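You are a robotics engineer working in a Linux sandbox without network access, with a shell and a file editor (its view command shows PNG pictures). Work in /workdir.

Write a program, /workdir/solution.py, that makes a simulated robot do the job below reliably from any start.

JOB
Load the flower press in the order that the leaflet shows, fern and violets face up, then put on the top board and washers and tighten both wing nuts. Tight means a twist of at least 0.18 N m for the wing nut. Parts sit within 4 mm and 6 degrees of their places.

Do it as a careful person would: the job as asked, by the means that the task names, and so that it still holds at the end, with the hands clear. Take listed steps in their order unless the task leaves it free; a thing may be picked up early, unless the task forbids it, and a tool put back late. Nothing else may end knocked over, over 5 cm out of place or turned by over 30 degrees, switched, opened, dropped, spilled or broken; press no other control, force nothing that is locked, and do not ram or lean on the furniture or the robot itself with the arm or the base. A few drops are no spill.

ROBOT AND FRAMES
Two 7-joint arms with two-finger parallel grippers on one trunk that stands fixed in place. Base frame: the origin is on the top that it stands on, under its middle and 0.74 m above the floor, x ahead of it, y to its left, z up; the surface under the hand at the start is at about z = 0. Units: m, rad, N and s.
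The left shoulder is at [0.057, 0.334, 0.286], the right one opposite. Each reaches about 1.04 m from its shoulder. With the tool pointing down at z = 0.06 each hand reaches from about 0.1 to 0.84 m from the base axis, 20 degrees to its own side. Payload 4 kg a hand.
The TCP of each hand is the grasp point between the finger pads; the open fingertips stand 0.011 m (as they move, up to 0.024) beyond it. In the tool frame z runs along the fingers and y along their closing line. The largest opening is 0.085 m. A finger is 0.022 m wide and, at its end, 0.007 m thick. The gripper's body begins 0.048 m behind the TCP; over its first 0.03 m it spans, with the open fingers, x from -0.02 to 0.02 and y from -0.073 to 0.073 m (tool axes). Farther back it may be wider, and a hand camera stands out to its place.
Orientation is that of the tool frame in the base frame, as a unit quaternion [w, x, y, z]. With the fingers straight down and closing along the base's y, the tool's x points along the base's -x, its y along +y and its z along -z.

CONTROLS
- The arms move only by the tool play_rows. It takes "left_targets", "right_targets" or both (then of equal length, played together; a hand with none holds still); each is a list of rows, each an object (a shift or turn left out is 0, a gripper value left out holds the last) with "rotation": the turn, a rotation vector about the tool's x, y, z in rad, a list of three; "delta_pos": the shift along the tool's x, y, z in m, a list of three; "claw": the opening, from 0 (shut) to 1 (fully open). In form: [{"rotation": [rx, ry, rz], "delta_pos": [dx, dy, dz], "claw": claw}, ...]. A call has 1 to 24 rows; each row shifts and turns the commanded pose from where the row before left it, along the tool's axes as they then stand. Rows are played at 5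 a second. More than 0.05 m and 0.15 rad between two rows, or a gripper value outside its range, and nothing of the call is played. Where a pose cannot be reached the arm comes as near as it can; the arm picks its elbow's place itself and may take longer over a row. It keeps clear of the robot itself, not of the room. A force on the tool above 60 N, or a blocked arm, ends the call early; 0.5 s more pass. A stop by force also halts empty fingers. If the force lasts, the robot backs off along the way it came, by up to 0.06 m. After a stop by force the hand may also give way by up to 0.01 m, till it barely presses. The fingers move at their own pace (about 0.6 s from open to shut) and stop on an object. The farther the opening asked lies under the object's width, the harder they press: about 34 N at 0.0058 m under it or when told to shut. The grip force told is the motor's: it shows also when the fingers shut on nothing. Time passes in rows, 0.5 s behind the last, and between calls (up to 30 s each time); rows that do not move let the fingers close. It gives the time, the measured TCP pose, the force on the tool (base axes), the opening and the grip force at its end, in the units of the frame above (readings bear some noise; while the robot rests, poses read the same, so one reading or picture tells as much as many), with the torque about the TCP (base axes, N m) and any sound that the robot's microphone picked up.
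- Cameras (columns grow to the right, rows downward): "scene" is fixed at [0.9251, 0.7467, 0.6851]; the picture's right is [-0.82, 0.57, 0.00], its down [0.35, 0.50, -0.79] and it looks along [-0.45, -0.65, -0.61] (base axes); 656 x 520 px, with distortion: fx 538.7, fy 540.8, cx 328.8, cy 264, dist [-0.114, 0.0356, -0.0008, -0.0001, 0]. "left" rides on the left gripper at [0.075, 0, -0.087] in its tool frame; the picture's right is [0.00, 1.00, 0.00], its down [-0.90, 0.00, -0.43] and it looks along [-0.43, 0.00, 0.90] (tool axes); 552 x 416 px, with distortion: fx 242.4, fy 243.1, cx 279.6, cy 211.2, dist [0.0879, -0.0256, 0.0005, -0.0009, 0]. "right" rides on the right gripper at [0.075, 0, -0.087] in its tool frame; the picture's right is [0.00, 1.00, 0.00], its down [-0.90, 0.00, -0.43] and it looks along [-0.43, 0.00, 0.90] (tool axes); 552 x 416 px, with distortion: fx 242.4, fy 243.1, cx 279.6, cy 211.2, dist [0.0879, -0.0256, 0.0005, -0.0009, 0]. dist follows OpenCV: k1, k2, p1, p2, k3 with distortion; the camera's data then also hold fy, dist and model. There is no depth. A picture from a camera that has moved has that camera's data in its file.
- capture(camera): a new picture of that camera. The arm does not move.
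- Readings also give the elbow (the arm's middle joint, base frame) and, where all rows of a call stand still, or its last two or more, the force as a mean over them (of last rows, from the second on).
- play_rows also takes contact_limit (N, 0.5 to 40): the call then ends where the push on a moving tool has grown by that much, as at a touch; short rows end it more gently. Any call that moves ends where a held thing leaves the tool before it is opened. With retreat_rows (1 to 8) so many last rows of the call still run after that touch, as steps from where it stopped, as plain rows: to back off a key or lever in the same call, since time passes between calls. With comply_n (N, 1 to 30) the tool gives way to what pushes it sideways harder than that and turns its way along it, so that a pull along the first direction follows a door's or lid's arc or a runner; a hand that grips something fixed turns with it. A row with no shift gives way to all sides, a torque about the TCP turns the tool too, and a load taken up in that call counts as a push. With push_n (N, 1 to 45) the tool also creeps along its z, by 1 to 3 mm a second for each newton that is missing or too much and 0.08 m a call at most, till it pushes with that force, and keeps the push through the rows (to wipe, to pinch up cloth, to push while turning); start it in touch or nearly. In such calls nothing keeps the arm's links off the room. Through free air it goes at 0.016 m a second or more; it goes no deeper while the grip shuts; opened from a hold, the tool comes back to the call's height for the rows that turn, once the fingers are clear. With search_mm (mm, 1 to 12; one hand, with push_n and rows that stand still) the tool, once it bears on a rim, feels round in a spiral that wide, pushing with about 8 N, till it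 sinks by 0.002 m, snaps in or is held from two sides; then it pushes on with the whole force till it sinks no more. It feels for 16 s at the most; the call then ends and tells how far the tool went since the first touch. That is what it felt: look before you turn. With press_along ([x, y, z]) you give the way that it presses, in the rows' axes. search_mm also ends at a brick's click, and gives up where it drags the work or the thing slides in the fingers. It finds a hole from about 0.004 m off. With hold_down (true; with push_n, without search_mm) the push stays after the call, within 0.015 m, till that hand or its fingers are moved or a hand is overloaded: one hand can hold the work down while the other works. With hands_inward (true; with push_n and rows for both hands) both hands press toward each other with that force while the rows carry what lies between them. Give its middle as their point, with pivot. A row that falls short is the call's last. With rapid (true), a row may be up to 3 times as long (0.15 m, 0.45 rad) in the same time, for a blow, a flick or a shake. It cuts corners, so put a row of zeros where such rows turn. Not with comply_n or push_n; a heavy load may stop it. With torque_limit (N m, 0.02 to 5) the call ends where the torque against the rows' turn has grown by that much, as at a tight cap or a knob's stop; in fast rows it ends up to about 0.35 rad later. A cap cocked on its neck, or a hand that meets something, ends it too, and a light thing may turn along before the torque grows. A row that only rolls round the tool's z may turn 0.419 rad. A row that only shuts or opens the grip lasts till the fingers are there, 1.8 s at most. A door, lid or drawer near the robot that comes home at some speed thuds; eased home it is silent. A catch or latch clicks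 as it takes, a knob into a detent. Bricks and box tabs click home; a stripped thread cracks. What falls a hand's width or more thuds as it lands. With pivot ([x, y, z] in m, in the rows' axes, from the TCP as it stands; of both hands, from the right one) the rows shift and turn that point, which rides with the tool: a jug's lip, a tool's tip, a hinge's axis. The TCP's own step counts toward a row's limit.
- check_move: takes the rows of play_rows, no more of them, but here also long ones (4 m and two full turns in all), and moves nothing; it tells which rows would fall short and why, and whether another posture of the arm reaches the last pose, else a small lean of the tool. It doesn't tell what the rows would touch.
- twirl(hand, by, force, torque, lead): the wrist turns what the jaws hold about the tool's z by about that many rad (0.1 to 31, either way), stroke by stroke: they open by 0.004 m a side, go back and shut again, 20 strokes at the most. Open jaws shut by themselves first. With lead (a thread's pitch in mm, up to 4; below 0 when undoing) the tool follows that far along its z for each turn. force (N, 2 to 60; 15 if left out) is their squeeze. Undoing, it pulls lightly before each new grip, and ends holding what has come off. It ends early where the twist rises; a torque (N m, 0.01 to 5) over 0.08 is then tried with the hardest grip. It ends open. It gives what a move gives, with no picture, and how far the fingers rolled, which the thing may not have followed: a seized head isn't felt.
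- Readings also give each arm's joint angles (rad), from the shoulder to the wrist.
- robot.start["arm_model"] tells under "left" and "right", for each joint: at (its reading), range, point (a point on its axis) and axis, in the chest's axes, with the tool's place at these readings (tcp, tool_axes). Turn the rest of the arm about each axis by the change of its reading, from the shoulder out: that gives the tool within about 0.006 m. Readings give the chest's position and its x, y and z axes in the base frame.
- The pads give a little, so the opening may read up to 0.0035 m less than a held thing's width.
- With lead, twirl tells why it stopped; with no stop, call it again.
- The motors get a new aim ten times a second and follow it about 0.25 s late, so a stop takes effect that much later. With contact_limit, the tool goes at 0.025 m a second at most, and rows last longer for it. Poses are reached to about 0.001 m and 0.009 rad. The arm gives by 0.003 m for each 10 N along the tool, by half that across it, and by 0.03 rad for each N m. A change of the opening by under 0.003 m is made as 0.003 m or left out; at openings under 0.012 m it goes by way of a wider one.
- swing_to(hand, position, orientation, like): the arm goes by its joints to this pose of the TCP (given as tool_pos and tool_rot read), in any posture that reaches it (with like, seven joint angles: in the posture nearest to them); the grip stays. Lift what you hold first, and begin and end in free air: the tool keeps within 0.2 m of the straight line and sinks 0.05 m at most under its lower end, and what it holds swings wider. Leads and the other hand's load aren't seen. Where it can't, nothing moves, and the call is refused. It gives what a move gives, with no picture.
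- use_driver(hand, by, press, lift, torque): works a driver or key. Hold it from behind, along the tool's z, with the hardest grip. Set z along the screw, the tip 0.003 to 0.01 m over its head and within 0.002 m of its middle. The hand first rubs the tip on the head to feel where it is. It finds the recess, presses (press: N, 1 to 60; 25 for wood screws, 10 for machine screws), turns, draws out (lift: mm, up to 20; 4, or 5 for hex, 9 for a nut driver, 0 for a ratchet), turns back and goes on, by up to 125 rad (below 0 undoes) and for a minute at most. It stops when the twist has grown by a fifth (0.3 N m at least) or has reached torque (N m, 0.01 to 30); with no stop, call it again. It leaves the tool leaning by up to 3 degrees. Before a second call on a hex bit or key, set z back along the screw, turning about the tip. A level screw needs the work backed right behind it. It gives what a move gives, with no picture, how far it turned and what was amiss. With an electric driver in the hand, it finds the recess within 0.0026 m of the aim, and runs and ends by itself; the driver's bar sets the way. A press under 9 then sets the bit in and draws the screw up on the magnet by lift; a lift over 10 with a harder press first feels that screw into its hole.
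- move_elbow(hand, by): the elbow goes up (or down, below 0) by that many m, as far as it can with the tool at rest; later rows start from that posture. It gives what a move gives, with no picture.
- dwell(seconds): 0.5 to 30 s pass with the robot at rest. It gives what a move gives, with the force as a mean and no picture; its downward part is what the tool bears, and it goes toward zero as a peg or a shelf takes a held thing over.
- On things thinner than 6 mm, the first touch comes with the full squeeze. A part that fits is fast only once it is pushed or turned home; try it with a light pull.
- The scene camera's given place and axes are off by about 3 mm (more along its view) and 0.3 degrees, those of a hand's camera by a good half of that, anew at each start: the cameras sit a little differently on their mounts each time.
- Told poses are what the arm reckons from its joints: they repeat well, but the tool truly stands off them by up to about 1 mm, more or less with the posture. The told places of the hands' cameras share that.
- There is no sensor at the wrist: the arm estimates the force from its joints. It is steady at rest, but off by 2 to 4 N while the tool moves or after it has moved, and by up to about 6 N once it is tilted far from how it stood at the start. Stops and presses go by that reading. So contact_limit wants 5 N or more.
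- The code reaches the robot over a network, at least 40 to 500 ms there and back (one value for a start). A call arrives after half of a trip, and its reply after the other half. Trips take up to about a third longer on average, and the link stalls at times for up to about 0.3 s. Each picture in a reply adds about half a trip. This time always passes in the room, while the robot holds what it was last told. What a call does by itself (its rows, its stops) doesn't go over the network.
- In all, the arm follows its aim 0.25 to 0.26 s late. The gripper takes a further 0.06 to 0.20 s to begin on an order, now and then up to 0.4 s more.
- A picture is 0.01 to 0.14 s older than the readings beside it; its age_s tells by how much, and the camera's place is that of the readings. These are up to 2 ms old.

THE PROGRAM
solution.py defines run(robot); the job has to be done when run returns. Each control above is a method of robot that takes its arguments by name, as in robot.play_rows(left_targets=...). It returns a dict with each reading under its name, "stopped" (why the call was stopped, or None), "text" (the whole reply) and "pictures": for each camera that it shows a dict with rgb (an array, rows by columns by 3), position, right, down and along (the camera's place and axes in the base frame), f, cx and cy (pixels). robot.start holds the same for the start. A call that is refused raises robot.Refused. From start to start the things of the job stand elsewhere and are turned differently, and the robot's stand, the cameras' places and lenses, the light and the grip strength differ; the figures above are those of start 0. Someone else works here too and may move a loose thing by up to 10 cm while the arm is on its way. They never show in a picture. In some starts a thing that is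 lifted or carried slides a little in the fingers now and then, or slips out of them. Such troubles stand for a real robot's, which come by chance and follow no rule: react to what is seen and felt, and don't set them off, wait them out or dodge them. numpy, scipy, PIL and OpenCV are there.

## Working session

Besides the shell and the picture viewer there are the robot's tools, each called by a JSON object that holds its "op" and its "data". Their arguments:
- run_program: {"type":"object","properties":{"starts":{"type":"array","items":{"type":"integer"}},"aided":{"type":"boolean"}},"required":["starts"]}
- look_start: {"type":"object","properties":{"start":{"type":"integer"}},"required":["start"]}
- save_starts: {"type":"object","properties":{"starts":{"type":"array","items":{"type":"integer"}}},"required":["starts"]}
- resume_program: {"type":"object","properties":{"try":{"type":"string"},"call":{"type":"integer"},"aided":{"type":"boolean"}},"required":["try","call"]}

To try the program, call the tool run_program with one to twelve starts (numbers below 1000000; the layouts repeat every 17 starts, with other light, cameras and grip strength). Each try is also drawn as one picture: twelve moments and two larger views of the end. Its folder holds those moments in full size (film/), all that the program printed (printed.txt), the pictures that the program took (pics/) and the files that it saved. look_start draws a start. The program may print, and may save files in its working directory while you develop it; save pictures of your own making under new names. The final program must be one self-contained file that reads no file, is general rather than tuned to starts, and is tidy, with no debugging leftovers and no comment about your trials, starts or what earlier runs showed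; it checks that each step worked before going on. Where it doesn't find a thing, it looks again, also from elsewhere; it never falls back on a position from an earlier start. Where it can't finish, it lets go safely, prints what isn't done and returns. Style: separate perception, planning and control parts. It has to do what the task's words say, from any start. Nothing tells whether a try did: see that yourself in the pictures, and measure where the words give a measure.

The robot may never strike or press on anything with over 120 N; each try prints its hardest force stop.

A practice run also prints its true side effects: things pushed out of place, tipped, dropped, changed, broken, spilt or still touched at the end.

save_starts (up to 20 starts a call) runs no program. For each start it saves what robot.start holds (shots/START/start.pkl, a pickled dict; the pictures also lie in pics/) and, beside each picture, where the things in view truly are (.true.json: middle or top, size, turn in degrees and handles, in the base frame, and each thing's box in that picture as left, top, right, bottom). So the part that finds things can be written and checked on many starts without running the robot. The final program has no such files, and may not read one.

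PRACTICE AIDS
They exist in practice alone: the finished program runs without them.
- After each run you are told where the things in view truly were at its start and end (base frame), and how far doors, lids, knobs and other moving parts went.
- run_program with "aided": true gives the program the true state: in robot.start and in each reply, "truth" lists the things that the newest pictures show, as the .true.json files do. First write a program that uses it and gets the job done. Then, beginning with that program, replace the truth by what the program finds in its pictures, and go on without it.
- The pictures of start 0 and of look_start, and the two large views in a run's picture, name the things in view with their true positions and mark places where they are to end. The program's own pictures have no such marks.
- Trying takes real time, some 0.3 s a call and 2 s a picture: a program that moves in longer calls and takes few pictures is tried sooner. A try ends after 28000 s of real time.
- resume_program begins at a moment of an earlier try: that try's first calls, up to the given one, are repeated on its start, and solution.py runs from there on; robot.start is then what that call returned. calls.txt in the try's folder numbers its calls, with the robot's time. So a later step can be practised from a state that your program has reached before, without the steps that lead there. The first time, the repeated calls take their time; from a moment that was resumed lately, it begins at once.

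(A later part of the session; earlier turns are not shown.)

```bash
cd /workdir && cat src/21_grasps.py
```

```text
# ======================================================================================
# Planning: grasps and places to set things down
# ======================================================================================

POINTING_DOWN = np.diag([-1.0, 1.0, -1.0])
TIP_CLEARANCE = 0.001
PITCH_RANGE = np.radians([-42, 60])     # beyond it the hand's body or camera would meet the table
LEVEL_WINGS = np.radians(9)             # a steeper nut twists out of a grasp on its wing tips
TIP_BITE = 0.009                        # how far the fingertips reach past a nut's wing tips
FOOT_GRIP = 0.017                       # from a nut's foot to where a pad bears on both its wings
GENTLE_SQUEEZE = 0.0142                 # a harder one may flip a washer that the pads ride up on
SWEEP_GAP, DRAG_GAP = 0.06, 0.001
ARMS_GIVE = 0.004                       # how far dragging fingertips lag behind
NO_GRASP = 400                          # the cost of a place where a thing cannot be taken
STOP_GAP = 0.006
NUT_GAP = NUT_SPAN + 0.012              # at this opening the fingers go round a nut without touching it
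FEELING_TURN = 0.6                      # how far the hand turns on to feel whether a nut is tight
ALL_YAWS = np.radians(np.arange(0, 360, 15))
MEETING_PLACES = list(itertools.product((0.4, 0.5, 0.6), (-0.15, 0.0, 0.15)))
SWINGS = (0, -0.5, 0.5)                 # of the line between two hands that meet
OPPOSED_PITCH = 1.2
SELF_RIGHTING = np.radians(24)          # a nut that is let go within this of upright stands up


@dataclass
class Grasp:
    pose: np.ndarray
    width: float
    opening: float
    cost: float = 0.0
    feel: bool = False                  # whether the fingertips have to find the ground by touch
    pinch: float = 0.0                  # how far up the thing's own axis the pads have it between them
    squeeze: float = 0.0                # the opening that is asked for in the end


def fingertip_points(*gaps):
    """Points on the lower edges of both fingers at these openings, in tool axes."""
    return np.array([(x, side * (gap / 2 + out), fingertip_depth(gap) - back) for gap in gaps for side in (1, -1)
                     for x in (-PAD_HALF_WIDTH, 0, PAD_HALF_WIDTH)
                     for out, back in ((0, 0), (0.007, 0), (0, 0.012), (0.010, 0.012), (0.013, 0.025))])


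def clear_of_ground(grasp, layout, but=None):
    """Lifts a grasp till the fingers, open or shut, are above the ground. Returns by how much."""
    points = tool_frame(grasp.pose).to_world(fingertip_points(*np.linspace(grasp.width, grasp.opening, 3)))
    lift = max(0.0, TIP_CLEARANCE - (points[:, 2] - layout.ground_height(points, but)).min())
    grasp.pose = raised(grasp.pose, lift)
    return lift


def flat_grasps(thing, width, underside, offsets, yaws, layout):
    """Grasps across a flat thing, with the fingertips a little under it where there is room.

    Where there is none, upright fingers would ride up onto it, so the hand leans and pinches with its pads' corners.
    """
    grasps = []
    for yaw, offset, pitch, spare in itertools.product(yaws, offsets, (0, 0.17, -0.17, 0.34, -0.34), (0.016, 0.008)):
        frame, corner = thing.moved(np.zeros(3), yaw * UP), PAD_HALF_WIDTH * abs(np.sin(pitch))
        tips = frame.to_world([-offset, 0, corner / 3 - underside - 0.0045])
        pose = tool_pose(tips, frame.axes @ POINTING_DOWN @ turn([0, pitch, 0]))
        grasp = Grasp(backed(pose, fingertip_depth(width)), width, width + spare)
        lift = clear_of_ground(grasp, layout, thing)
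        grasp.feel = lift + corner / 3 > 0.002 + underside / 2
        if grasp.feel and thing.kind == "washer":
            grasp.pose = shifted(grasp.pose, -np.sign(pitch) * (PAD_HALF_WIDTH - 0.0022) * frame.axes[:, 0])
            grasp.squeeze = GENTLE_SQUEEZE
            lift += clear_of_ground(grasp, layout)
        grasp.cost = 4000 * lift + 500 * abs(offset - offsets[0]) + 8 * ((spare < 0.01) != grasp.feel)
        grasp.cost += 180 - 350 * abs(pitch) + 20 * (pitch < 0) if grasp.feel else 90 * abs(pitch)
        if lift - 2 * corner / 3 < 0.005 + max(underside, WASHER_THICKNESS):
            grasps.append(grasp)
    return grasps


def layer_grasps(layer, layout, step=0.012):
    """The top board is taken a little off its middle, so that the camera sees its end."""
    length, width, thickness = LAYER_SIZE[layer.kind]
    offsets = (length - LAYER_SIZE["vent card"][0]) / 2 + np.arange(0, 0.07, step)
    return flat_grasps(layer, width, thickness, offsets, (0, np.pi), layout)


def washer_grasps(washer, layout, yaws=ALL_YAWS):
    grasps = flat_grasps(washer, 2 * WASHER_RADIUS, 0.0, [0.0], yaws, layout)
    return [grasp for grasp in grasps if washer.tilt < (0.01 if grasp.feel else 0.45)]


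def upright_pitch(held):
    """The tool's pitch at which a nut that is held by its wing tips stands upright."""
    return np.arctan2(held.axes[0, 2], -held.axes[2, 2])


def by_its_foot(held):
    return abs(held.axes[1, 2]) > 0.7


def tip_grasps(nut, layout):
    """Grasps on both wing tips, if these are level. For a lying nut the hand leans the way that stands it up."""
    if abs(nut.axes[2, 0]) > np.sin(LEVEL_WINGS):
        return []
    upright, depth, grasps = nut.tilt < 0.1, fingertip_depth(NUT_SPAN), []
    tips = nut.to_world([[side * NUT_SPAN / 2, 0, WING_TIP_HEIGHT] for side in (1, -1)])
    pitches = np.radians(np.arange(-20, 21, 10) if upright else np.arange(-40, 41, 10))
    offsets = [0.0] if upright else np.arange(-7.5, 8, 1.5) / 1000
    for side, pitch, offset in itertools.product((1, -1), pitches, offsets):
        pose = np.array([*tips.mean(axis=0), nut.yaw + side * np.pi / 2, pitch, 0])
        pose = shifted(pose, -tool_axes(pose) @ [offset, 0, depth - TIP_BITE])
        grasp = Grasp(pose, NUT_SPAN, NUT_SPAN + 0.011, pinch=WING_TIP_HEIGHT)
        clear_of_ground(grasp, layout)
        frame = tool_frame(grasp.pose)
        on_pads = frame.to_local(tips)
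        margin = min(depth - on_pads[:, 2].max(), PAD_HALF_WIDTH - np.abs(on_pads[:, 0]).max())
        needed = upright_pitch(nut.seen_from(frame))
        left_over = abs(needed - np.clip(needed, *PITCH_RANGE))
        if margin > 0.0012:
            grasp.cost = 150 * abs(needed) if upright else 70 + 20 * (left_over > SELF_RIGHTING)
            grasp.cost += 150 * max(0.0, 1 - margin / 0.005) ** 2 + 500 * abs(offset)
            grasps.append(grasp)
    return grasps


def foot_grasps(nut, layout):
    """Grasps on a nut that lies on its side, between its foot and the hollow of its wings.

    Fingers that lean as far as the wings slope get no depth on either wing, so they are kept more upright.
    """
    if abs(nut.tilt - np.pi / 2) > 0.27:
        return []
    slope, depth, grasps = np.arcsin(nut.axes[2, 0]), fingertip_depth(FOOT_GRIP), []
    contacts = nut.to_world([(side * PAD_HALF_WIDTH, 0, FOOT_GRIP) for side in (1, -1)] + [(0, 0, 0)])
    for side, skew, spare in itertools.product((1, -1), (0, -0.15, 0.15, -0.21, 0.21), (0.013, 0.009)):
        yaw = np.arctan2(*(side * nut.axes[1::-1, 2])) - np.pi / 2
        pitch = skew - slope * np.sign(heading(yaw) @ nut.axes[:, 0])
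        pose = np.array([*nut.to_world(FOOT_GRIP / 2 * UP), yaw, pitch, 0])
        grasp = Grasp(backed(pose, depth - 0.005), FOOT_GRIP, FOOT_GRIP + spare, pinch=FOOT_GRIP / 2)
        clear_of_ground(grasp, layout)
        margin = depth - tool_frame(grasp.pose).to_local(contacts)[:, 2].max()
        if margin > 0.0008:
            grasp.cost = 60 * max(0.0, 1 - margin / 0.004) ** 2 + 8 * (spare < 0.01) + 50 * abs(skew)
            grasp.cost += 300 * max(0.0, abs(pitch) - 0.2)
            grasps.append(grasp)
    return grasps


def sweeps(nut, layout):
    """(cost, start, end) of ways to push a nut with one finger from an awkward place onto open, level ground."""
    middle, ways = middle_of(nut), []
    for bearing, distance in itertools.product(np.radians(np.arange(0, 360, 20)), (0.02, 0.03, 0.045, 0.08)):
        along = heading(bearing)
        goal = middle + distance * along
        track = layout.ground_height(np.linspace(middle, goal, 6))
        if np.ptp(layout.ground_height(goal + np.vstack([ring(0.028, 0), ring(0.016, 0)]))) or np.diff(track).max() > 0:
            continue
        strain = min(reach_strain(side, np.array([*goal, 0, 0, 0])) for side in SIDES.values())
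        for side, pitch in itertools.product((1, -1), (0, 0.3, -0.3, 0.6, -0.6)):
            start = np.array([*(middle + 0.005 * along), bearing + side * np.pi / 2, pitch, 0])
            tips = tool_axes(start) @ [-0.006 * np.sign(pitch), 0, fingertip_depth(SWEEP_GAP)]
            start, push = shifted(start, -tips - 0.01 * UP), (distance + 0.012) * along
            lift = max(clear_of_ground(Grasp(shifted(start, share * push), SWEEP_GAP, SWEEP_GAP), layout)
                       for share in np.linspace(0, 1, 6))
            if lift < 0.0135 + PAD_HALF_WIDTH * abs(np.sin(pitch)) / 2:
                start = raised(start, lift)
                ways.append((4000 * lift + 300 * distance + 3 * strain, start, shifted(start, push)))
    return ways


def awkwardness(thing, layout, planners):
    """A cost for how hard a flat thing would be to take where it lies: that of its few best grasps."""
    grasps = washer_grasps(thing, layout, ALL_YAWS[::4]) if thing.kind == "washer" else layer_grasps(thing, layout, 0.027)
    costs = [NO_GRASP] * 4
    for planner in planners * bool(grasps):
        poses = np.array([grasp.pose for grasp in grasps])
        room = np.where(planner.in_reach(poses), planner.clearance(poses, at_work=True), -1.0)
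        costs += [grasp.cost + 4000 * max(0.0, 0.012 - left) + 3 * reach_strain(planner.side, grasp.pose)
                  for grasp, left in zip(grasps, room) if left > 0]
    return np.mean(sorted(costs)[:4])


def drag_goals(thing, layout, planners):
    """(cost, shift) of places on the table that a flat thing can be slid to."""
    underside, goals = thing.to_world(footprint(thing.kind)), []
    for bearing, distance in itertools.product(thing.yaw + ALL_YAWS, (0.02, 0.035, 0.055, 0.08)):
        shift = distance * heading(bearing)
        track = layout.ground_height(underside + np.linspace(0, 1, 10)[:, None, None] * shift)
        if layout.overhang(thing.position + shift) > max(layout.overhang(thing.position), -0.03):
            continue
        if (track > np.maximum(track[0], underside[:, 2] + 0.001)).any():
            goals.append((1.2 * NO_GRASP + 600 * distance, shift))
        else:
            moved = layout.resting_poses(Body(thing.position + shift, thing.axes, thing.kind), 0.0)[0]
            goals.append((awkwardness(moved, layout, planners) + 600 * distance, shift))
    return goals


def drags(thing, layout, planners):
    """(cost, start, end) of ways to slide a flat thing under the fingertips to where a hand can take it.

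    A leaning layer follows the fingertips only if they bear near its upper edge.
    """
    middle, ways = thing.position if thing.kind in LAYER_SIZE else middle_of(thing), []
    uphill = unit(UP - thing.axes[:, 2] * thing.axes[2, 2]) * (thing.kind in LAYER_SIZE and thing.tilt > 0.2)
    for (cost, shift), turned, ahead in itertools.product(drag_goals(thing, layout, planners),
                                                          np.pi / 2 * np.arange(4), (0.0, 0.005, 0.01)):
        yaw = np.arctan2(shift[1], shift[0]) + turned
        extent = np.abs(uphill @ turn_z(yaw)) @ [PAD_HALF_WIDTH, 0.0075, 0]
        tips = middle + ahead * unit(shift) + 0.02 * uphill - extent * unit(uphill * [1, 1, 0])
        start = np.array([*(tips + fingertip_depth(DRAG_GAP) * UP), yaw, 0, 0])
        end = shifted(start, shift + ARMS_GIVE * unit(shift))
        if all(clear_of_ground(Grasp(pose, DRAG_GAP, DRAG_GAP), layout) < 0.001 for pose in (start, end)):
            ways.append((cost + 1500 * ahead, start, end))
    return ways


def brass_grasps(part, layout):
    if part.kind == "washer":
        return washer_grasps(part, layout)
    return tip_grasps(part, layout) + foot_grasps(part, layout)


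def nut_meetings(held, giver_side):
    """(cost, giver's pose, taker's pose) for passing a nut that is held by its foot on by its wing tips.

    Each hand leans to its own side, and the taker's camera faces the giver.
    """
    across = np.array([np.sign(held.axes[2, 1]), 0, 0])
    depth = fingertip_depth(NUT_SPAN) - TIP_BITE + WING_TIP_HEIGHT
    hold, ways = Body(depth * UP, np.column_stack([np.cross(across, -UP), across, -UP])), []
    for (x, y), z, swing, pitch in itertools.product(MEETING_PLACES, (0.11, 0.17, 0.26), SWINGS, (-0.8, -0.55, -1.05)):
        pose = np.array([x, y, z, giver_side * np.pi / 2 + swing, pitch, 0])
        cost = 150 * z + 30 * abs(swing) + 40 * abs(pitch + 0.8)
        ways.append((cost, pose_for(held, hold.carried_by(tool_frame(pose))), pose))
    return ways


def layer_meetings(held, giver_side):
    """(cost, giver's pose, taker's pose) for passing a layer on by its other face, with the hands nearly opposed."""
    depth, ways = fingertip_depth(LAYER_SIZE[held.kind][1]), []
    pinch = held.to_local((depth - 0.005) * UP)[0]
    for (x, y), z, swing, giver_up, taker_up, aside in itertools.product(
            MEETING_PLACES, (0.22, 0.28), SWINGS, (1, -1), (1, -1), (0.036, -0.036)):
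        offered = np.array([x, y, z, giver_side * giver_up * np.pi / 2 + swing, giver_up * OPPOSED_PITCH, 0])
        layer = held.carried_by(tool_frame(offered))
        tips = layer.to_world([pinch + aside, 0, 0])
        pose = np.array([*tips, -giver_side * taker_up * np.pi / 2 + swing, taker_up * OPPOSED_PITCH, 0])
        if tool_axes(pose)[:, 2] @ layer.axes[:, 2] > np.cos(0.8) and abs(pinch + aside) < 0.06:
            ways.append((150 * z + 30 * abs(swing) + 200 * abs(pinch + aside), offered, backed(pose, depth - 0.005)))
    return ways


def resting(pose, held, gap, layout):
    """This pose, lowered or lifted till the held thing or the fingers just clear the ground."""
    frame = tool_frame(pose)
    points = np.vstack([frame.to_world(fingertip_points(gap, gap + 0.012)), corners_of(held.carried_by(frame))])
    return raised(pose, 0.0003 - (points[:, 2] - layout.ground_height(points)).min())


def free_spots(layout, others, across=RAILS_MIDDLE):
    """(place, yaw) on a line along each rack, clear of the layers and of these points."""
    spots = [(rack.to_world([across, y, 0]), rack.yaw) for rack in layout.racks for y in (-0.123, -0.041, 0.041, 0.123)]
    taken = [layer.position for layer in layout.layers] + list(others)
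    return [spot for spot in spots if all(np.linalg.norm(spot[0] - point) > 0.06 for point in taken)]


def flat_set_downs(held, layout, others):
    """(cost, pose) of ways to lay a layer across the rails, or a washer on one, where the fingers can take it again."""
    if held.kind == "washer":
        spots = [spot for rail in RAILS for spot in free_spots(layout, others, rail)]
        yaws, top = (np.pi / 2, -np.pi / 2), RAIL_TOP
    else:
        spots, yaws, top = free_spots(layout, others), (0, np.pi), RAIL_TOP + LAYER_SIZE[held.kind][2]
    return [(0.0, pose_for(held, Body.level(*spot[:2], top, yaw + turned))) for spot, yaw in spots for turned in yaws]


def nut_set_downs(held, gap, layout, others):
    """(cost, pose) of ways to stand a held nut up, or else to lay it on its side."""
    needed = upright_pitch(held)
    reached = np.clip(needed, *PITCH_RANGE)
    pitches = [(60 * abs(needed - pitch), pitch) for pitch in reached - np.sign(needed) * np.radians([0, 5, 10, 15])
               if abs(needed - pitch) < SELF_RIGHTING]
    pitches += [(60, needed - np.sign(needed) * np.pi / 2)] if abs(needed) > 0.8 else []
    if by_its_foot(held):
        pitches = [(0, 0.0)]
    options, spots = [], [spot for spot, _ in free_spots(layout, others)]
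    for (cost, pitch), yaw, spot in itertools.product(pitches, np.radians(np.arange(0, 360, 20)), spots):
        pose = np.array([0, 0, 0, yaw, pitch, 0])
        pose = resting(shifted(pose, spot - tool_axes(pose) @ middle_of(held)), held, gap, layout)
        fall = corners_of(held.carried_by(tool_frame(pose)))[:, 2].min() - spot[2]
        options.append((cost + 3000 * fall, pose))
    return options


def look_pairs(grasp_pose):
    """Pairs of poses for two views of what lies at a grasp, the second of them straight behind the grasp."""
    axes = tool_axes(grasp_pose)
    behind = backed(grasp_pose, 0.065)
    offsets = [(-0.07, 0), (-0.045, 0.06), (-0.045, -0.06), (0.01, 0.07), (0.01, -0.07)]
    shifts = [axes @ [x, y, -0.005] for x, y in offsets]
    return [[shifted(behind, [*shift[:2], max(shift[2], 0.0)]), behind] for shift in shifts]


def press_lookout(press, yaw, pitch=0.0):
    """A pose along the press from which the hand sees both its sides and at least one end."""
    return np.array([*press.position[:2], TRAVEL_HEIGHT, yaw, pitch, 0])


def cross_lookouts(press):
    """Poses across the press, from which the hand sees both its ends past a held layer."""
    return [np.array([*(press.position + back * heading(yaw))[:2], 0.15, yaw, 0, 0])
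            for back in (CAMERA_OFFSET[0], 0.045) for yaw in (press.yaw + np.pi / 2, press.yaw - np.pi / 2)]


def stop_poses(layout, stud):
    """Poses for fingers that keep the press from turning along with the nut on this stud.

    They stand beside the far end of the top board, on the side that it would swing to.
    """
    away = unit((layout.press.position - stud) * [1, 1, 0])
    aside, poses = np.cross(away, UP), []
    for yaw, pitch in itertools.product(layout.press.yaw + ALL_YAWS, (0, 0.25, -0.25, 0.5, -0.5)):
        pose = np.array([0, 0, 0, yaw, pitch, 0])
        points = fingertip_points(STOP_GAP) @ tool_axes(pose).T
        points = points[np.argsort(points @ aside)]
        bearing = points[points[:, 2] < points[:, 2].min() + 0.014][0]
        place = layout.press.position * [1, 1, 0] + 0.082 * away + (LAYER_SIZE["top board"][1] / 2 + 0.0025) * aside
        if (bearing - points[0]) @ aside < 0.004:
            poses.append(shifted(pose, place + (layout.stack_top - 0.014) * UP - [*bearing[:2], points[:, 2].min()]))
    return poses


def nut_strokes(nut, seat, side):
    """(cost, first pose, poses of a stroke) for turning a nut on its stud, with the pads on both sides of its hub."""
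    hub = [*nut.position[:2], seat + 0.0045 + fingertip_depth(2 * HUB_RADIUS)]
    strokes = []
    for last in ALL_YAWS:
        stroke = [np.array([*hub, last + angle, 0, 0]) for angle in np.linspace(np.pi, -FEELING_TURN, 8)]
        off_centre = abs(reference_posture(side, stroke[3][None])[4][0] % (2 * np.pi) - np.pi)
        if off_centre < 1.0:
            strokes.append((40 * off_centre, np.array([*hub, last + (nut.yaw - last) % np.pi, 0, 0]), stroke))
    return strokes


def turning_sweep(side, stud):
    """Capsules round an arm that looks at the nut on this stud and turns it."""
    poses = np.array([[*(stud + height * UP), 0, 0, 0] for height in (0.012, 0.085)])
    capsules = [(stud + 0.05 * UP, stud + 0.09 * UP, 0.065), (stud + 0.11 * UP, stud + 0.17 * UP, 0.101)]
    for elbow, wrist in zip(*reference_posture(side, poses)[:2]):
        capsules += [(stud, wrist, 0.047), (wrist, elbow, 0.047), (elbow, shoulder(side), 0.047)]
    return capsules
```

```bash
cd /workdir && cat src/00_common.py src/20_planning.py
```

```text
"""Load a flower press as its leaflet shows and tighten both wing nuts.

The file has four parts: perception (pictures to poses), planning (reach, clearance, routes and
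grasps), control (arm motions) and the job, which strings them together and checks every step.

Lengths are in metres and angles in radians. A tool pose is the vector (x, y, z, yaw, pitch, roll):
with all angles zero the fingers point straight down and the hand's camera is on the robot's side of
them; a positive pitch lifts that camera.
"""
import copy
import heapq
import itertools
from contextlib import suppress
from dataclasses import dataclass, field
from functools import cache, cached_property

import cv2
import numpy as np
from scipy import ndimage
from scipy.optimize import least_squares, linear_sum_assignment, linprog, minimize
from scipy.spatial.transform import Rotation

# ======================================================================================
# Dimensions and small helpers
# ======================================================================================

BASE_SIZE = (0.196, 0.076, 0.020)
STUD_OFFSET = 0.072                 # from the middle of the press to each stud
STUD_RADIUS, STUD_TOP = 0.003, 0.064
RACK_SIZE = (0.260, 0.316, 0.006)   # the plate; its rails run along the second axis
RAIL_TOP, RAIL_WIDTH = 0.014, 0.010
RAILS = (0.071, -0.019)             # from the middle of the plate
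RAILS_MIDDLE = sum(RAILS) / 2
PEG_COLLAR = 0.0142                 # the height at which a washer lies on its peg
LEAFLET_WIDTH, LEAFLET_LENGTH, LEAFLET_LEAN = 0.42, 0.305, np.radians(30)
LAYER_SIZE = {"vent card": (0.172, 0.050, 0.003),
              "fern blotter": (0.172, 0.050, 0.002),
              "violet blotter": (0.172, 0.050, 0.002),
              "cover blotter": (0.172, 0.050, 0.002),
              "top board": (0.196, 0.054, 0.012)}
LAYER_COUNT = {"vent card": 3, "cover blotter": 2, "fern blotter": 1, "violet blotter": 1, "top board": 1}
SETTLING = 0.0001                   # a stacked layer adds this much less than its thickness
FULL_STACK = sum((LAYER_SIZE[kind][2] - SETTLING) * count for kind, count in LAYER_COUNT.items())
WASHER_RADIUS, WASHER_BORE, WASHER_THICKNESS = 0.009, 0.0033, 0.0016
HUB_RADIUS, HUB_HEIGHT, NUT_BORE = 0.007, 0.010, 0.003
NUT_SPAN, NUT_HEIGHT, WING_THICKNESS = 0.036, 0.019, 0.003
WING_OUTLINE = np.array([(5.7, 1.8), (12.2, 4.3), (18.0, 12.0), (17.8, 17.0), (14.3, 19.0),
                         (9.3, 16.2), (5.7, 9.7)]) / 1000     # (out from the axis, up from the foot)
WING_TIP_HEIGHT = 0.0145            # middle of the flat on a wing's tip
FREE_RUN = 0.007                    # a nut slides this far onto its stud before the thread takes

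SIDES = {"left": 1, "right": -1}
MAX_GAP = 0.085
PAD_HALF_WIDTH = 0.011
CAMERA_OFFSET = np.array([0.0751, 0.0, -0.0875])
CAMERA_AXIS = np.array([-0.4302, 0.0, 0.9027])
UP = np.array([0.0, 0.0, 1.0])


class Trouble(Exception):
    """A step did not work out; the caller may look again and retry it."""


class NoWay(Trouble):
    """An arm cannot get to a pose; it has not moved."""


class NotThere(Trouble):
    """A closer look does not show the thing that was expected."""


class BadGrip(Trouble):
    """A thing does not sit in the fingers as it should."""


def wrap(angle, period=2 * np.pi):
    return (angle + period / 2) % period - period / 2


def same_way_round(yaw, like):
    """This yaw or its opposite, whichever is nearer to like."""
    return like + wrap(yaw - like, np.pi)


def unit(vector):
    return vector / np.maximum(np.linalg.norm(vector, axis=-1, keepdims=True), 1e-12)


def heading(angle):
    return np.array([np.cos(angle), np.sin(angle), 0.0])


def turn(rotation_vector):
    return cv2.Rodrigues(np.asarray(rotation_vector, float))[0]


def turn_z(angle):
    c, s = np.cos(angle), np.sin(angle)
    return np.array([[c, -s, 0.0], [s, c, 0.0], [0.0, 0.0, 1.0]])


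def tool_axes(pose):
    """The tool's x, y and z as columns, for one pose or for an array of poses."""
    return Rotation.from_euler("ZYX", np.asarray(pose, float)[..., 3:] + [0, np.pi, 0]).as_matrix()


def tool_pose(position, axes, near_yaw=0.0):
    """The inverse of tool_axes, with the yaw on the branch nearest to near_yaw."""
    yaw, pitch, roll = Rotation.from_matrix(axes @ np.diag([-1.0, 1.0, -1.0])).as_euler("ZYX")
    return np.array([*position, near_yaw + wrap(yaw - near_yaw), pitch, -roll])


def shifted(pose, shift):
    return np.concatenate([pose[:3] + shift, pose[3:]])


def near_to(start, pose):
    """The same pose with its yaw on the turn that start is on."""
    return np.array([*pose[:3], start[3] + wrap(pose[3] - start[3]), *pose[4:]])


def alike(a, b, distance=0.015, angle=0.1):
    return np.linalg.norm(a[:3] - b[:3]) < distance and np.abs(near_to(a, b) - a)[3:].max() < angle


def raised(pose, height):
    return shifted(pose, height * UP)


def backed(pose, distance):
    """This pose, drawn back along the fingers."""
    return shifted(pose, -distance * tool_axes(pose)[:, 2])


def fingertip_depth(gap):
    """How far the fingertips stand beyond the TCP at this opening."""
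    return np.interp(gap, [0.0, 0.017, 0.036, 0.050, 0.064, 0.075, 0.085],
                     [0.0240, 0.0242, 0.0229, 0.0210, 0.0178, 0.0145, 0.0108])


@dataclass(eq=False)
class Body:
    """The pose of a thing: a point of it and its axes (as columns)."""
    position: np.ndarray
    axes: np.ndarray
    kind: str = ""
    score: float = 0.0

    @classmethod
    def level(cls, x, y, z, yaw, kind="", score=0.0):
        return cls(np.array([x, y, z], float), turn_z(yaw), kind, score)

    @property
    def yaw(self):
        return np.arctan2(self.axes[1, 0], self.axes[0, 0])

    @property
    def tilt(self):
        return np.arccos(np.clip(self.axes[2, 2], -1, 1))

    def to_world(self, points):
        return self.position + np.asarray(points, float) @ self.axes.T

    def to_local(self, points):
        return (np.asarray(points, float) - self.position) @ self.axes

    def moved(self, shift, rotation_vector):
        """This pose after a shift and a turn, both given in its own axes."""
        return Body(self.to_world(shift), self.axes @ turn(rotation_vector), self.kind, self.score)

    def seen_from(self, frame):
        return Body(frame.to_local(self.position), frame.axes.T @ self.axes, self.kind, self.score)

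    def carried_by(self, frame):
        return Body(frame.to_world(self.position), frame.axes @ self.axes, self.kind, self.score)


TOOL_IN_CAMERA = Body(np.zeros(3), np.eye(3)).seen_from(
    Body(CAMERA_OFFSET, np.column_stack([[0, 1, 0], np.cross(CAMERA_AXIS, [0, 1, 0]), CAMERA_AXIS])))


def apart(a, b):
    return np.linalg.norm((a.position - b.position)[:2])


def tool_frame(pose):
    return Body(np.array(pose[:3]), tool_axes(pose))


def pose_for(held, target):
    """The tool pose that brings a held thing, given in tool axes, to target."""
    axes = target.axes @ held.axes.T
    return tool_pose(target.position - axes @ held.position, axes)


# ======================================================================================
# Planning: what the arms can reach, what they would touch, and the way between two poses
# ======================================================================================

UPPER_ARM, FOREARM, HAND_LENGTH = 0.421, 0.3145, 0.3095
REACH_RANGE = (0.262, 0.726)        # shoulder to wrist
WRIST_BEND_RANGE = (0.25, 1.95)
LEAST_BENDS = np.array([0.07, 0.18])    # with shoulder or wrist any straighter, the joints may flip over
ROW_SHIFT, ROW_TURN = 0.045, 0.14
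TRAVEL_HEIGHT = 0.115
HIGH_TRAVEL = 0.36


def shoulder(side):
    return np.array([0.058, 0.333 * side, 0.286])


def hand_spheres(gap):
    """Spheres (x, y, z, radius) round the hand in tool axes; the first four are the fingers."""
    tip = fingertip_depth(gap)
    spheres = [(0, s * (gap / 2 + 0.003), tip - back, 0.012) for s in (1, -1) for back in (0.010, 0.030)]
    for s in (1, -1):
        spheres += [(0, s * (gap / 2 + 0.012), -0.035, 0.021), (0, s * (0.036 + 0.2 * gap), -0.062, 0.022),
                    (-0.039, s * 0.012, -0.096, 0.021), (0.060, s * 0.027, -0.153, 0.024)]
    spheres += [(0.080, 0, -0.099, 0.021), (0, 0, -0.100, 0.041), (0, 0, -0.135, 0.041)]
    spheres += [(0, 0, -back, 0.047) for back in (0.18, 0.22, 0.265, HAND_LENGTH)]
    return np.array(spheres)


def reference_posture(side, poses):
    """Elbow, wrist, reach, wrist bend and hand roll for these poses, with the elbow straight up."""
    axes = tool_axes(poses)
    along = axes[:, :, 2]
    wrist = poses[:, :3] - HAND_LENGTH * along
    reach = np.linalg.norm(wrist - shoulder(side), axis=1)
    out = unit(wrist - shoulder(side))
    span = np.clip(reach, 0.11, UPPER_ARM + FOREARM - 1e-4)
    ahead = (UPPER_ARM ** 2 - FOREARM ** 2 + span ** 2) / (2 * span)
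    above = np.sqrt(np.maximum(UPPER_ARM ** 2 - ahead ** 2, 0))
    elbow = shoulder(side) + out * ahead[:, None] + unit(UP - out * out[:, 2:]) * above[:, None]
    forearm = unit(wrist - elbow)
    bend = np.arccos(np.clip(np.sum(forearm * along, axis=1), -1, 1))
    hinge = unit(np.cross(forearm, along))
    roll = side * np.arctan2(-np.sum(np.cross(hinge, axes[:, :, 1]) * along, axis=1),
                             np.sum(hinge * axes[:, :, 1], axis=1))
    return elbow, wrist, reach, bend, roll


def upper_arm_lean(side, poses):
    """How far the upper arm leans out toward the hand. Where it would lean back, the elbow swings aside instead."""
    elbow, wrist = (points[:, :2] - shoulder(side)[:2] for points in reference_posture(side, np.atleast_2d(poses))[:2])
    return np.sum(elbow * unit(wrist), axis=1) / UPPER_ARM


def reach_strain(side, pose):
    """A cost that grows where the arm is nearly stretched out or folded up."""
    reach = reference_posture(side, pose[None])[2][0]
    return 400 * max(0.0, reach - 0.66, 0.32 - reach) + 2000 * max(0.0, reach - 0.712)


class Kinematics:
    """Predicts an arm's joint angles: they follow the tool by the smallest change that does it."""

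    def __init__(self, model, chest):
        self.at, self.limits = np.array(model["at"]), np.transpose(model["range"])
        self.points, self.hinges = np.add(chest, model["point"]), unit(np.array(model["axis"]))
        axes = Rotation.from_matrix(np.transpose(model["tool_axes"])).as_matrix()
        self.tool = Body(np.add(chest, model["tcp"]), axes)

    def forward(self, joints):
        """The tool's frame, a point on each joint's axis, and these axes."""
        link, points, hinges = Body(np.zeros(3), np.eye(3)), [], []
        for point, hinge, angle in zip(self.points, self.hinges, joints - self.at):
            points.append(link.to_world(point))
            hinges.append(link.axes @ hinge)
            axes = link.axes @ turn(angle * hinge)
            link = Body(points[-1] - axes @ point, axes)
        return self.tool.carried_by(link), np.array(points), np.array(hinges)

    def solve(self, joints, goal):
        """The joint angles near these that put the tool at goal, and the elbow's place; None if there are none."""
        for _ in range(8):
            tool, points, hinges = self.forward(joints)
            error = np.concatenate([goal.position - tool.position, cv2.Rodrigues(goal.axes @ tool.axes.T)[0].ravel()])
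            if np.abs(error).max() < 0.002:
                return joints, points[3]
            jacobian = np.vstack([np.cross(hinges, tool.position - points).T, hinges.T])
            for _ in range(2):
                step = jacobian.T @ np.linalg.solve(jacobian @ jacobian.T + 2e-5 * np.eye(6), error)
                jacobian = jacobian * ((joints + step > self.limits[0]) & (joints + step < self.limits[1]))
            joints = np.clip(joints + step * min(1.0, 0.25 / np.abs(step).max()), *self.limits)
        return None

    def follow(self, joints, poses):
        """The joint angles after these poses and the elbow's place at each; None if the arm would not get along."""
        least, elbows = np.where(joints[[1, 5]] > 0, np.minimum(LEAST_BENDS, joints[[1, 5]] - 0.02), -np.inf), []
        for position, axes in zip(poses[:, :3], tool_axes(poses)):
            solution = self.solve(joints, Body(position, axes))
            if solution is None or (solution[0][[1, 5]] < least).any():
                return None
            joints = solution[0]
            elbows.append(solution[1])
        return joints, np.array(elbows)


def capsule_distance(points, a, b, radius):
    share = np.clip((points - a) @ (b - a) / max((b - a) @ (b - a), 1e-12), 0, 1)
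    return np.linalg.norm(points - a - share[..., None] * (b - a), axis=-1) - radius


def box_distance(points, body, half_size):
    excess = np.abs(body.to_local(points)) - half_size
    return np.linalg.norm(np.maximum(excess, 0), axis=-1) + np.minimum(excess.max(axis=-1), 0)


def leaflet_distance(points, leaflet):
    """Distance to the wedge that the leaning leaflet and its foot take up."""
    on_sheet = leaflet.to_local(points)
    back = -(points - leaflet.position) @ unit(leaflet.axes[:, 2] * [1, 1, 0])
    across = np.abs(on_sheet[..., 0]) - LEAFLET_WIDTH / 2
    profile = np.maximum.reduce([on_sheet[..., 2], on_sheet[..., 1] - LEAFLET_LENGTH, -back, back - 0.195,
                                 points[..., 2] - LEAFLET_LENGTH * np.cos(LEAFLET_LEAN)])
    return np.hypot(np.maximum(across, 0), np.maximum(profile, 0)) + np.minimum(np.maximum(across, profile), 0)


@dataclass
class Layout:
    """What is known of the table, as far as the hands have to keep clear of it."""
    press: Body = None
    leaflet: Body = None
    racks: list = field(default_factory=list)
    layers: list = field(default_factory=list)      # those that still lie about
    stack: list = field(default_factory=list)       # the kinds of those on the press
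    fitted: list = field(default_factory=list)      # (kind, end) of the brass parts on the studs
    pegs: list = field(default_factory=list)        # the tops of the washers' pegs
    floor: float = 0.0                              # the hands stay above this height

    @property
    def stack_top(self):
        return BASE_SIZE[2] + sum(LAYER_SIZE[kind][2] - SETTLING for kind in self.stack)

    @property
    def top_of_press(self):
        if not self.stack:
            return self.press
        return Body.level(*self.press.position[:2], self.stack_top, self.press.yaw, self.stack[-1])

    def seat(self, kind, underside, end=None, turned=0.0):
        """The pose of a layer over both studs, or of a brass part over the one at that end."""
        if kind in LAYER_SIZE:
            return Body.level(*self.press.position[:2], underside + LAYER_SIZE[kind][2], self.press.yaw + turned, kind)
        return Body.level(*studs_of(self.press)[end][:2], underside, self.press.yaw + turned, kind)

    def free_ends(self, kind):
        return [end for end in (0, 1) if (kind, end) not in self.fitted]

    def note_if_seated(self, thing):
        """Notes a thing that has been found in its place on the press. Returns whether it is there."""
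        if thing.kind in LAYER_SIZE:
            offsets = thing.seen_from(self.seat(thing.kind, self.stack_top))
            seated = np.abs(offsets.position).max() < 0.005 and abs(offsets.axes[0, 0]) > np.cos(0.06)
            self.stack += [thing.kind] * int(seated)
            return seated
        ends = [end for end in (0, 1) if thing.tilt < 0.3 and apart(thing, self.seat(thing.kind, 0.0, end)) < 0.005]
        self.fitted += [(thing.kind, end) for end in ends]
        return bool(ends)

    def space_of(self, kind, end):
        """The corners of the space that a washer or a wing nut takes up on a stud, however it is turned."""
        foot = ring(WASHER_RADIUS + 0.001, self.stack_top - STUD_TOP + WASHER_THICKNESS / 2)
        wings = [ring(NUT_SPAN / 2 + 0.001, height - FREE_RUN) for height in (NUT_HEIGHT, 0.005)]
        return studs_of(self.press)[end] + np.vstack([foot, *wings * (kind == "wing nut")])

    def fitted_spaces(self):
        return [self.space_of(kind, end) for kind, end in self.fitted]

    def overhang(self, point):
        """How far a point lies outside the part of the table that the racks and the press mark out."""
        corners = np.vstack([corners_of(box) for box in (*self.racks, self.press)])[:, :2].astype(np.float32)
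        return -cv2.pointPolygonTest(cv2.convexHull(corners), tuple(point[:2]), True)

    def settled(self, part, eye):
        """A brass part as seen from eye, put level if it nearly is, and moved along the ray onto what bears it."""
        flat = part.kind == "washer" and not np.ptp(self.ground_height(part.position + ring(WASHER_RADIUS, 0)))
        level = part.tilt < (0.6 if flat else 0.15)
        part = Body(part.position, turn_z(part.yaw) if level else part.axes, part.kind, part.score)
        corners = corners_of(part)
        gaps = [(corners[:, 2] - self.ground_height(corners)).min()]
        gaps += [part.position[2] - PEG_COLLAR] * (part.kind == "washer")
        gap, ray = min(gaps, key=abs), middle_of(part) - eye
        part.position = part.position - ray * gap / ray[2] * (abs(gap) < 0.0035)
        return part

    def resting_poses(self, thing, inset=0.003):
        """How a flat thing at this place would rest on what lies under it, tipped towards either end."""
        place, points = Body.level(*thing.position[:2], 0.0, thing.yaw), footprint(thing.kind, inset)
        planes = np.column_stack([points[:, :2], np.ones(len(points))])
        ground, ends = self.ground_height(place.to_world(points)), np.ptp(points[:, 0]) * np.array([-0.06, 0.06])
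        lowest = [linprog([end, 0, 1], -planes, -ground, bounds=(None, None)).x for end in ends]
        return [Body(place.position + (height - points[0, 2]) * UP,
                     place.axes @ turn(np.arctan([across, -along, 0])), thing.kind) for along, across, height in lowest]

    def ground_height(self, points, but=None):
        """The height of what lies under these points, but for one layer."""
        boxes = [(rack, RACK_SIZE) for rack in self.racks] + [(self.press, BASE_SIZE)]
        boxes += [(rack.moved([rail, 0, RAIL_TOP - RACK_SIZE[2]], np.zeros(3)), (RAIL_WIDTH, RACK_SIZE[1]))
                  for rack in self.racks for rail in RAILS]
        boxes += [(layer, LAYER_SIZE[layer.kind]) for layer in self.layers if layer is not but]
        boxes += [(self.top_of_press, BOX_SIZE[self.top_of_press.kind])]
        boxes += [(Body(top, np.eye(3)), (0.011, 0.011)) for top in [*self.pegs, *studs_of(self.press)]]
        boxes += [(Body.level(*space.mean(axis=0)[:2], space[:, 2].max(), 0), np.ptp(space, axis=0))
                  for space in self.fitted_spaces()]
        height = np.zeros(points.shape[:-1])
        for box, size in boxes:
            over = (np.abs(box.to_local(points)[..., :2]) < np.array(size[:2]) / 2 + 0.0008).all(axis=-1)
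            height = np.maximum(height, over * box.position[2])
        return height


@dataclass
class Planner:
    """Plans for one arm, with the other arm standing still."""
    side: int
    kinematics: Kinematics
    layout: Layout
    other_arm: list = field(default_factory=list)   # capsules (end, end, radius)
    gap: float = MAX_GAP
    load: Body = None                               # a carried layer, in tool axes

    def clearance(self, poses, at_work=False, elbows=None):
        """For each pose, the room that is left beyond the safety margins; negative is too near.

        At work, the fingers are meant to be among the things on the table and are not checked.
        """
        poses = np.atleast_2d(poses)
        spheres = hand_spheres(self.gap)
        if self.load:
            along = np.linspace(-1, 1, 4) * (LAYER_SIZE[self.load.kind][0] / 2 - 0.018)
            spheres = np.vstack([[(*self.load.to_world([x, 0, 0.003]), 0.032) for x in along], spheres])
        fingers = 8 if self.load else 4
        hand = poses[:, None, :3] + np.einsum("nij,kj->nki", tool_axes(poses), spheres[:, :3])
        elbow, wrist = reference_posture(self.side, poses)[:2]
        elbow, root = elbow if elbows is None else elbows, shoulder(self.side)
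        links = [wrist + share * (elbow - wrist) for share in (0.2, 0.4, 0.6, 0.8, 1.0)]
        links += [elbow + share * (root - elbow) for share in (0.25, 0.5)]
        points = np.concatenate([hand, np.stack(links, axis=1)], axis=1)
        radii = np.concatenate([spheres[:, 3], np.full(len(links), 0.047)])

        room = np.full(points.shape[:2], np.inf)
        fixed = [(np.array([-0.01, 0, 0.0]), np.array([-0.01, 0, 0.06]), 0.058),
                 (np.array([-0.01, 0, 0.0]), np.array([-0.10, 0, 0.9]), 0.03)]
        for a, b, radius in fixed + self.other_arm:
            room = np.minimum(room, capsule_distance(points, a, b, radius) - 0.012)
        own = np.minimum(capsule_distance(hand, root * [1, 1, 0], root, 0.048),
                         [capsule_distance(h, root, e, 0.047) for h, e in zip(hand, elbow)])
        room[:, :len(spheres)] = np.minimum(room[:, :len(spheres)], own - 0.012)
        if self.layout.leaflet is not None:
            room = np.minimum(room, leaflet_distance(points, self.layout.leaflet) - 0.014)
        low = self.low_things(points) - 0.004
        low[:, :fingers if at_work else fingers - 4] = np.inf
        return (np.minimum(room, low) - radii).min(axis=1)

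    def low_things(self, points):
        layout = self.layout
        distance = points[..., 2] - layout.floor
        for rack in layout.racks:
            distance = np.minimum(distance, box_distance(points, rack, [RACK_SIZE[0] / 2, RACK_SIZE[1] / 2, 0.008]))
        for layer in layout.layers:
            half = np.array(LAYER_SIZE[layer.kind]) * [0.5, 0.5, 0]
            distance = np.minimum(distance, box_distance(points, layer, half))
        if layout.press is not None:
            for half in ([0.098, 0.038, 0.002], [0.098, 0.028, layout.stack_top - BASE_SIZE[2] + 0.004]):
                distance = np.minimum(distance, box_distance(points, layout.press, half))
            for stud in studs_of(layout.press):
                distance = np.minimum(distance, capsule_distance(points, stud - 0.02 * UP, stud, 0.012))
        return distance

    def in_reach(self, poses):
        _, _, reach, bend, _ = reference_posture(self.side, np.atleast_2d(poses))
        return ((reach > REACH_RANGE[0]) & (reach < REACH_RANGE[1]) & (upper_arm_lean(self.side, poses) > 0.1)
                & (bend > WRIST_BEND_RANGE[0]) & (bend < WRIST_BEND_RANGE[1]))

    def allows(self, poses, at_work=False):
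        """Whether the arm can take all these poses."""
        return bool(self.in_reach(poses).all() and self.clearance(poses, at_work).min() > 0)

    def effort(self, start, roll, goals):
        """About how many rows it takes from start, where the hand's roll is roll, through these goals.

        The roll runs from 0 to a full turn, which is the last joint's range.
        """
        rolls = reference_posture(self.side, np.array(goals))[4] % (2 * np.pi)
        legs = np.diff([start, *goals], axis=0)
        swings = np.hypot(np.diff(rolls, prepend=roll), legs[:, 4])
        cramped = max(0.0, np.abs(rolls - np.pi).max() - 2.5)
        return np.maximum(np.linalg.norm(legs[:, :3], axis=1) / ROW_SHIFT, swings / ROW_TURN).sum() + 25 * cramped

    def passage(self, waypoints, joints, slack, at_work=False):
        """The joint angles at the end of these waypoints, or None if the way is not free."""
        poses = path_poses(waypoints, 0.025, 0.15)
        if self.clearance(poses, at_work).min() < slack:
            return None
        followed = self.kinematics.follow(joints, poses)
        return followed[0] if followed and self.clearance(poses, at_work, followed[1]).min() > slack - 0.006 else None

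    def detours(self, start, end):
        """Lists of waypoints that may lead from start to end. A pitch that the two share is kept."""
        ways = [[]] + [[raised(pose, max(0.0, height - pose[2])) for pose in (start, end)]
                       for height in (TRAVEL_HEIGHT, 0.2, HIGH_TRAVEL)]
        level, pitch = max(start[2], end[2], TRAVEL_HEIGHT), end[4] * (abs(start[4] - end[4]) < 0.04)
        for place in itertools.product((0.3, 0.42, 0.55), (-0.36, -0.18, 0.0, 0.18, 0.36), (level, HIGH_TRAVEL)):
            early, late = (np.array([*place, pose[3], pitch, 0]) for pose in (start, end))
            if self.in_reach(early)[0]:
                ways += [[(early + late) / 2], [early], [late], [early, late],
                         [raised(start, place[2] - start[2]), (early + late) / 2, raised(end, place[2] - end[2])]]
        way_out, way_in = self.step_out(start), self.step_out(end)
        return ways + [way_out + way + way_in for way in ways if way_out or way_in]

    def step_out(self, pose):
        """For a cramped pose, a list with the roomiest pose near it; else an empty one."""
        around = [backed(pose, 0.08)] + [shifted(pose, shift) for up in (0.0, 0.05) for shift in ring(0.06, up, 8)]
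        room = np.where(self.in_reach(around), self.clearance(around), -np.inf)
        return [around[room.argmax()]] * int(self.clearance(pose)[0] < min(0.02, room.max()))

    def routes(self, start, joints, goal, tries=12):
        """Yields free ways from start to goal, the quickest first, each with the joint angles at its end."""
        def is_free(way):
            poses = path_poses(way, 0.04, 0.3)
            return upper_arm_lean(self.side, poses).min() > least_lean and self.clearance(poses).min() > slack

        slack = min(0.0, self.clearance([start, goal]).min() - 0.001)
        least_lean = min(0.06, upper_arm_lean(self.side, [start, goal]).min() - 0.01)
        bearings = [np.arctan2(*(pose[:3] - shoulder(self.side))[1::-1]) for pose in (start, goal)]
        options = []
        for winding in (-1, 0, 1):
            end = np.array([*goal[:3], start[3] + wrap(goal[3] - start[3]) + 2 * np.pi * winding, *goal[4:]])
            last_joint = abs(joints[6] - self.side * (end[3] - start[3] - wrap(bearings[1] - bearings[0])))
            if last_joint < np.pi + 1.6:
                ways = sorted(([start, *way, end] for way in self.detours(start, end)), key=path_cost)
                free = itertools.islice(filter(is_free, ways), tries)
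                options.append(zip(itertools.repeat(25 * max(0.0, last_joint - 2.5)), free))
        for _, way in heapq.merge(*options, key=lambda option: option[0] + path_cost(option[1])):
            end_joints = self.passage(way, joints, slack)
            if end_joints is not None:
                yield way[1:], end_joints

    def can_work(self, start, joints, work):
        """Whether the arm gets from start straight through these poses among the things on the table."""
        waypoints = list(itertools.accumulate(work, near_to, initial=start))
        slack = min(0.0, self.clearance(waypoints, at_work=True).min()) - 0.004
        return self.passage(waypoints, joints, slack, at_work=True) is not None

    def approaches(self, start, joints, free, work):
        """Yields ways to the first of the free poses from which the arm can go on to the others and do the work."""
        for way, end_joints in itertools.islice(self.routes(start, joints, free[0]), 4):
            if (next(self.approaches(way[-1], end_joints, free[1:], work), None) if free[1:]
                    else self.can_work(way[-1], end_joints, work)):
                yield way


def footprint(kind, inset=0.003):
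    """Points on the underside of a layer or a washer, a little in from its rim."""
    if kind == "washer":
        return ring(WASHER_RADIUS - inset, 0)
    length, width, thickness = LAYER_SIZE[kind]
    return np.array([(x * (length / 2 - inset), y * (width / 2 - inset), -thickness)
                     for x in np.linspace(-1, 1, 25) for y in np.linspace(-1, 1, 6)])


def studs_of(press):
    """The tops of both studs; the press's own point is the middle of its base's top."""
    return press.to_world([[s * STUD_OFFSET, 0, STUD_TOP - BASE_SIZE[2]] for s in (-1, 1)])


def leg_rows(a, b, shift=ROW_SHIFT, swing=ROW_TURN):
    tilting = np.abs(b[4:] - a[4:]).sum()
    return max(np.linalg.norm(b[:3] - a[:3]) / shift, np.hypot(b[3] - a[3], tilting) / swing)


def path_rows(waypoints):
    return sum(leg_rows(a, b) for a, b in zip(waypoints, waypoints[1:]))


def path_cost(waypoints):
    return path_rows(waypoints) + 2 * len(waypoints)


def path_poses(waypoints, shift=ROW_SHIFT, swing=ROW_TURN):
    """The waypoints with evenly spaced poses between them."""
    poses = [waypoints[0][None]]
    for a, b in zip(waypoints, waypoints[1:]):
        steps = int(np.ceil(leg_rows(a, b, shift, swing) - 1e-6))
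        poses.append(np.linspace(a, b, steps + 1)[1:])
    return np.vstack(poses)


def viewpoint(target, distance, yaw, pitch):
    """The tool pose at which the hand's camera looks at target from that distance."""
    pose = np.array([0, 0, 0, yaw, pitch, 0.0])
    return shifted(pose, target - tool_axes(pose) @ (CAMERA_OFFSET + distance * CAMERA_AXIS))
```

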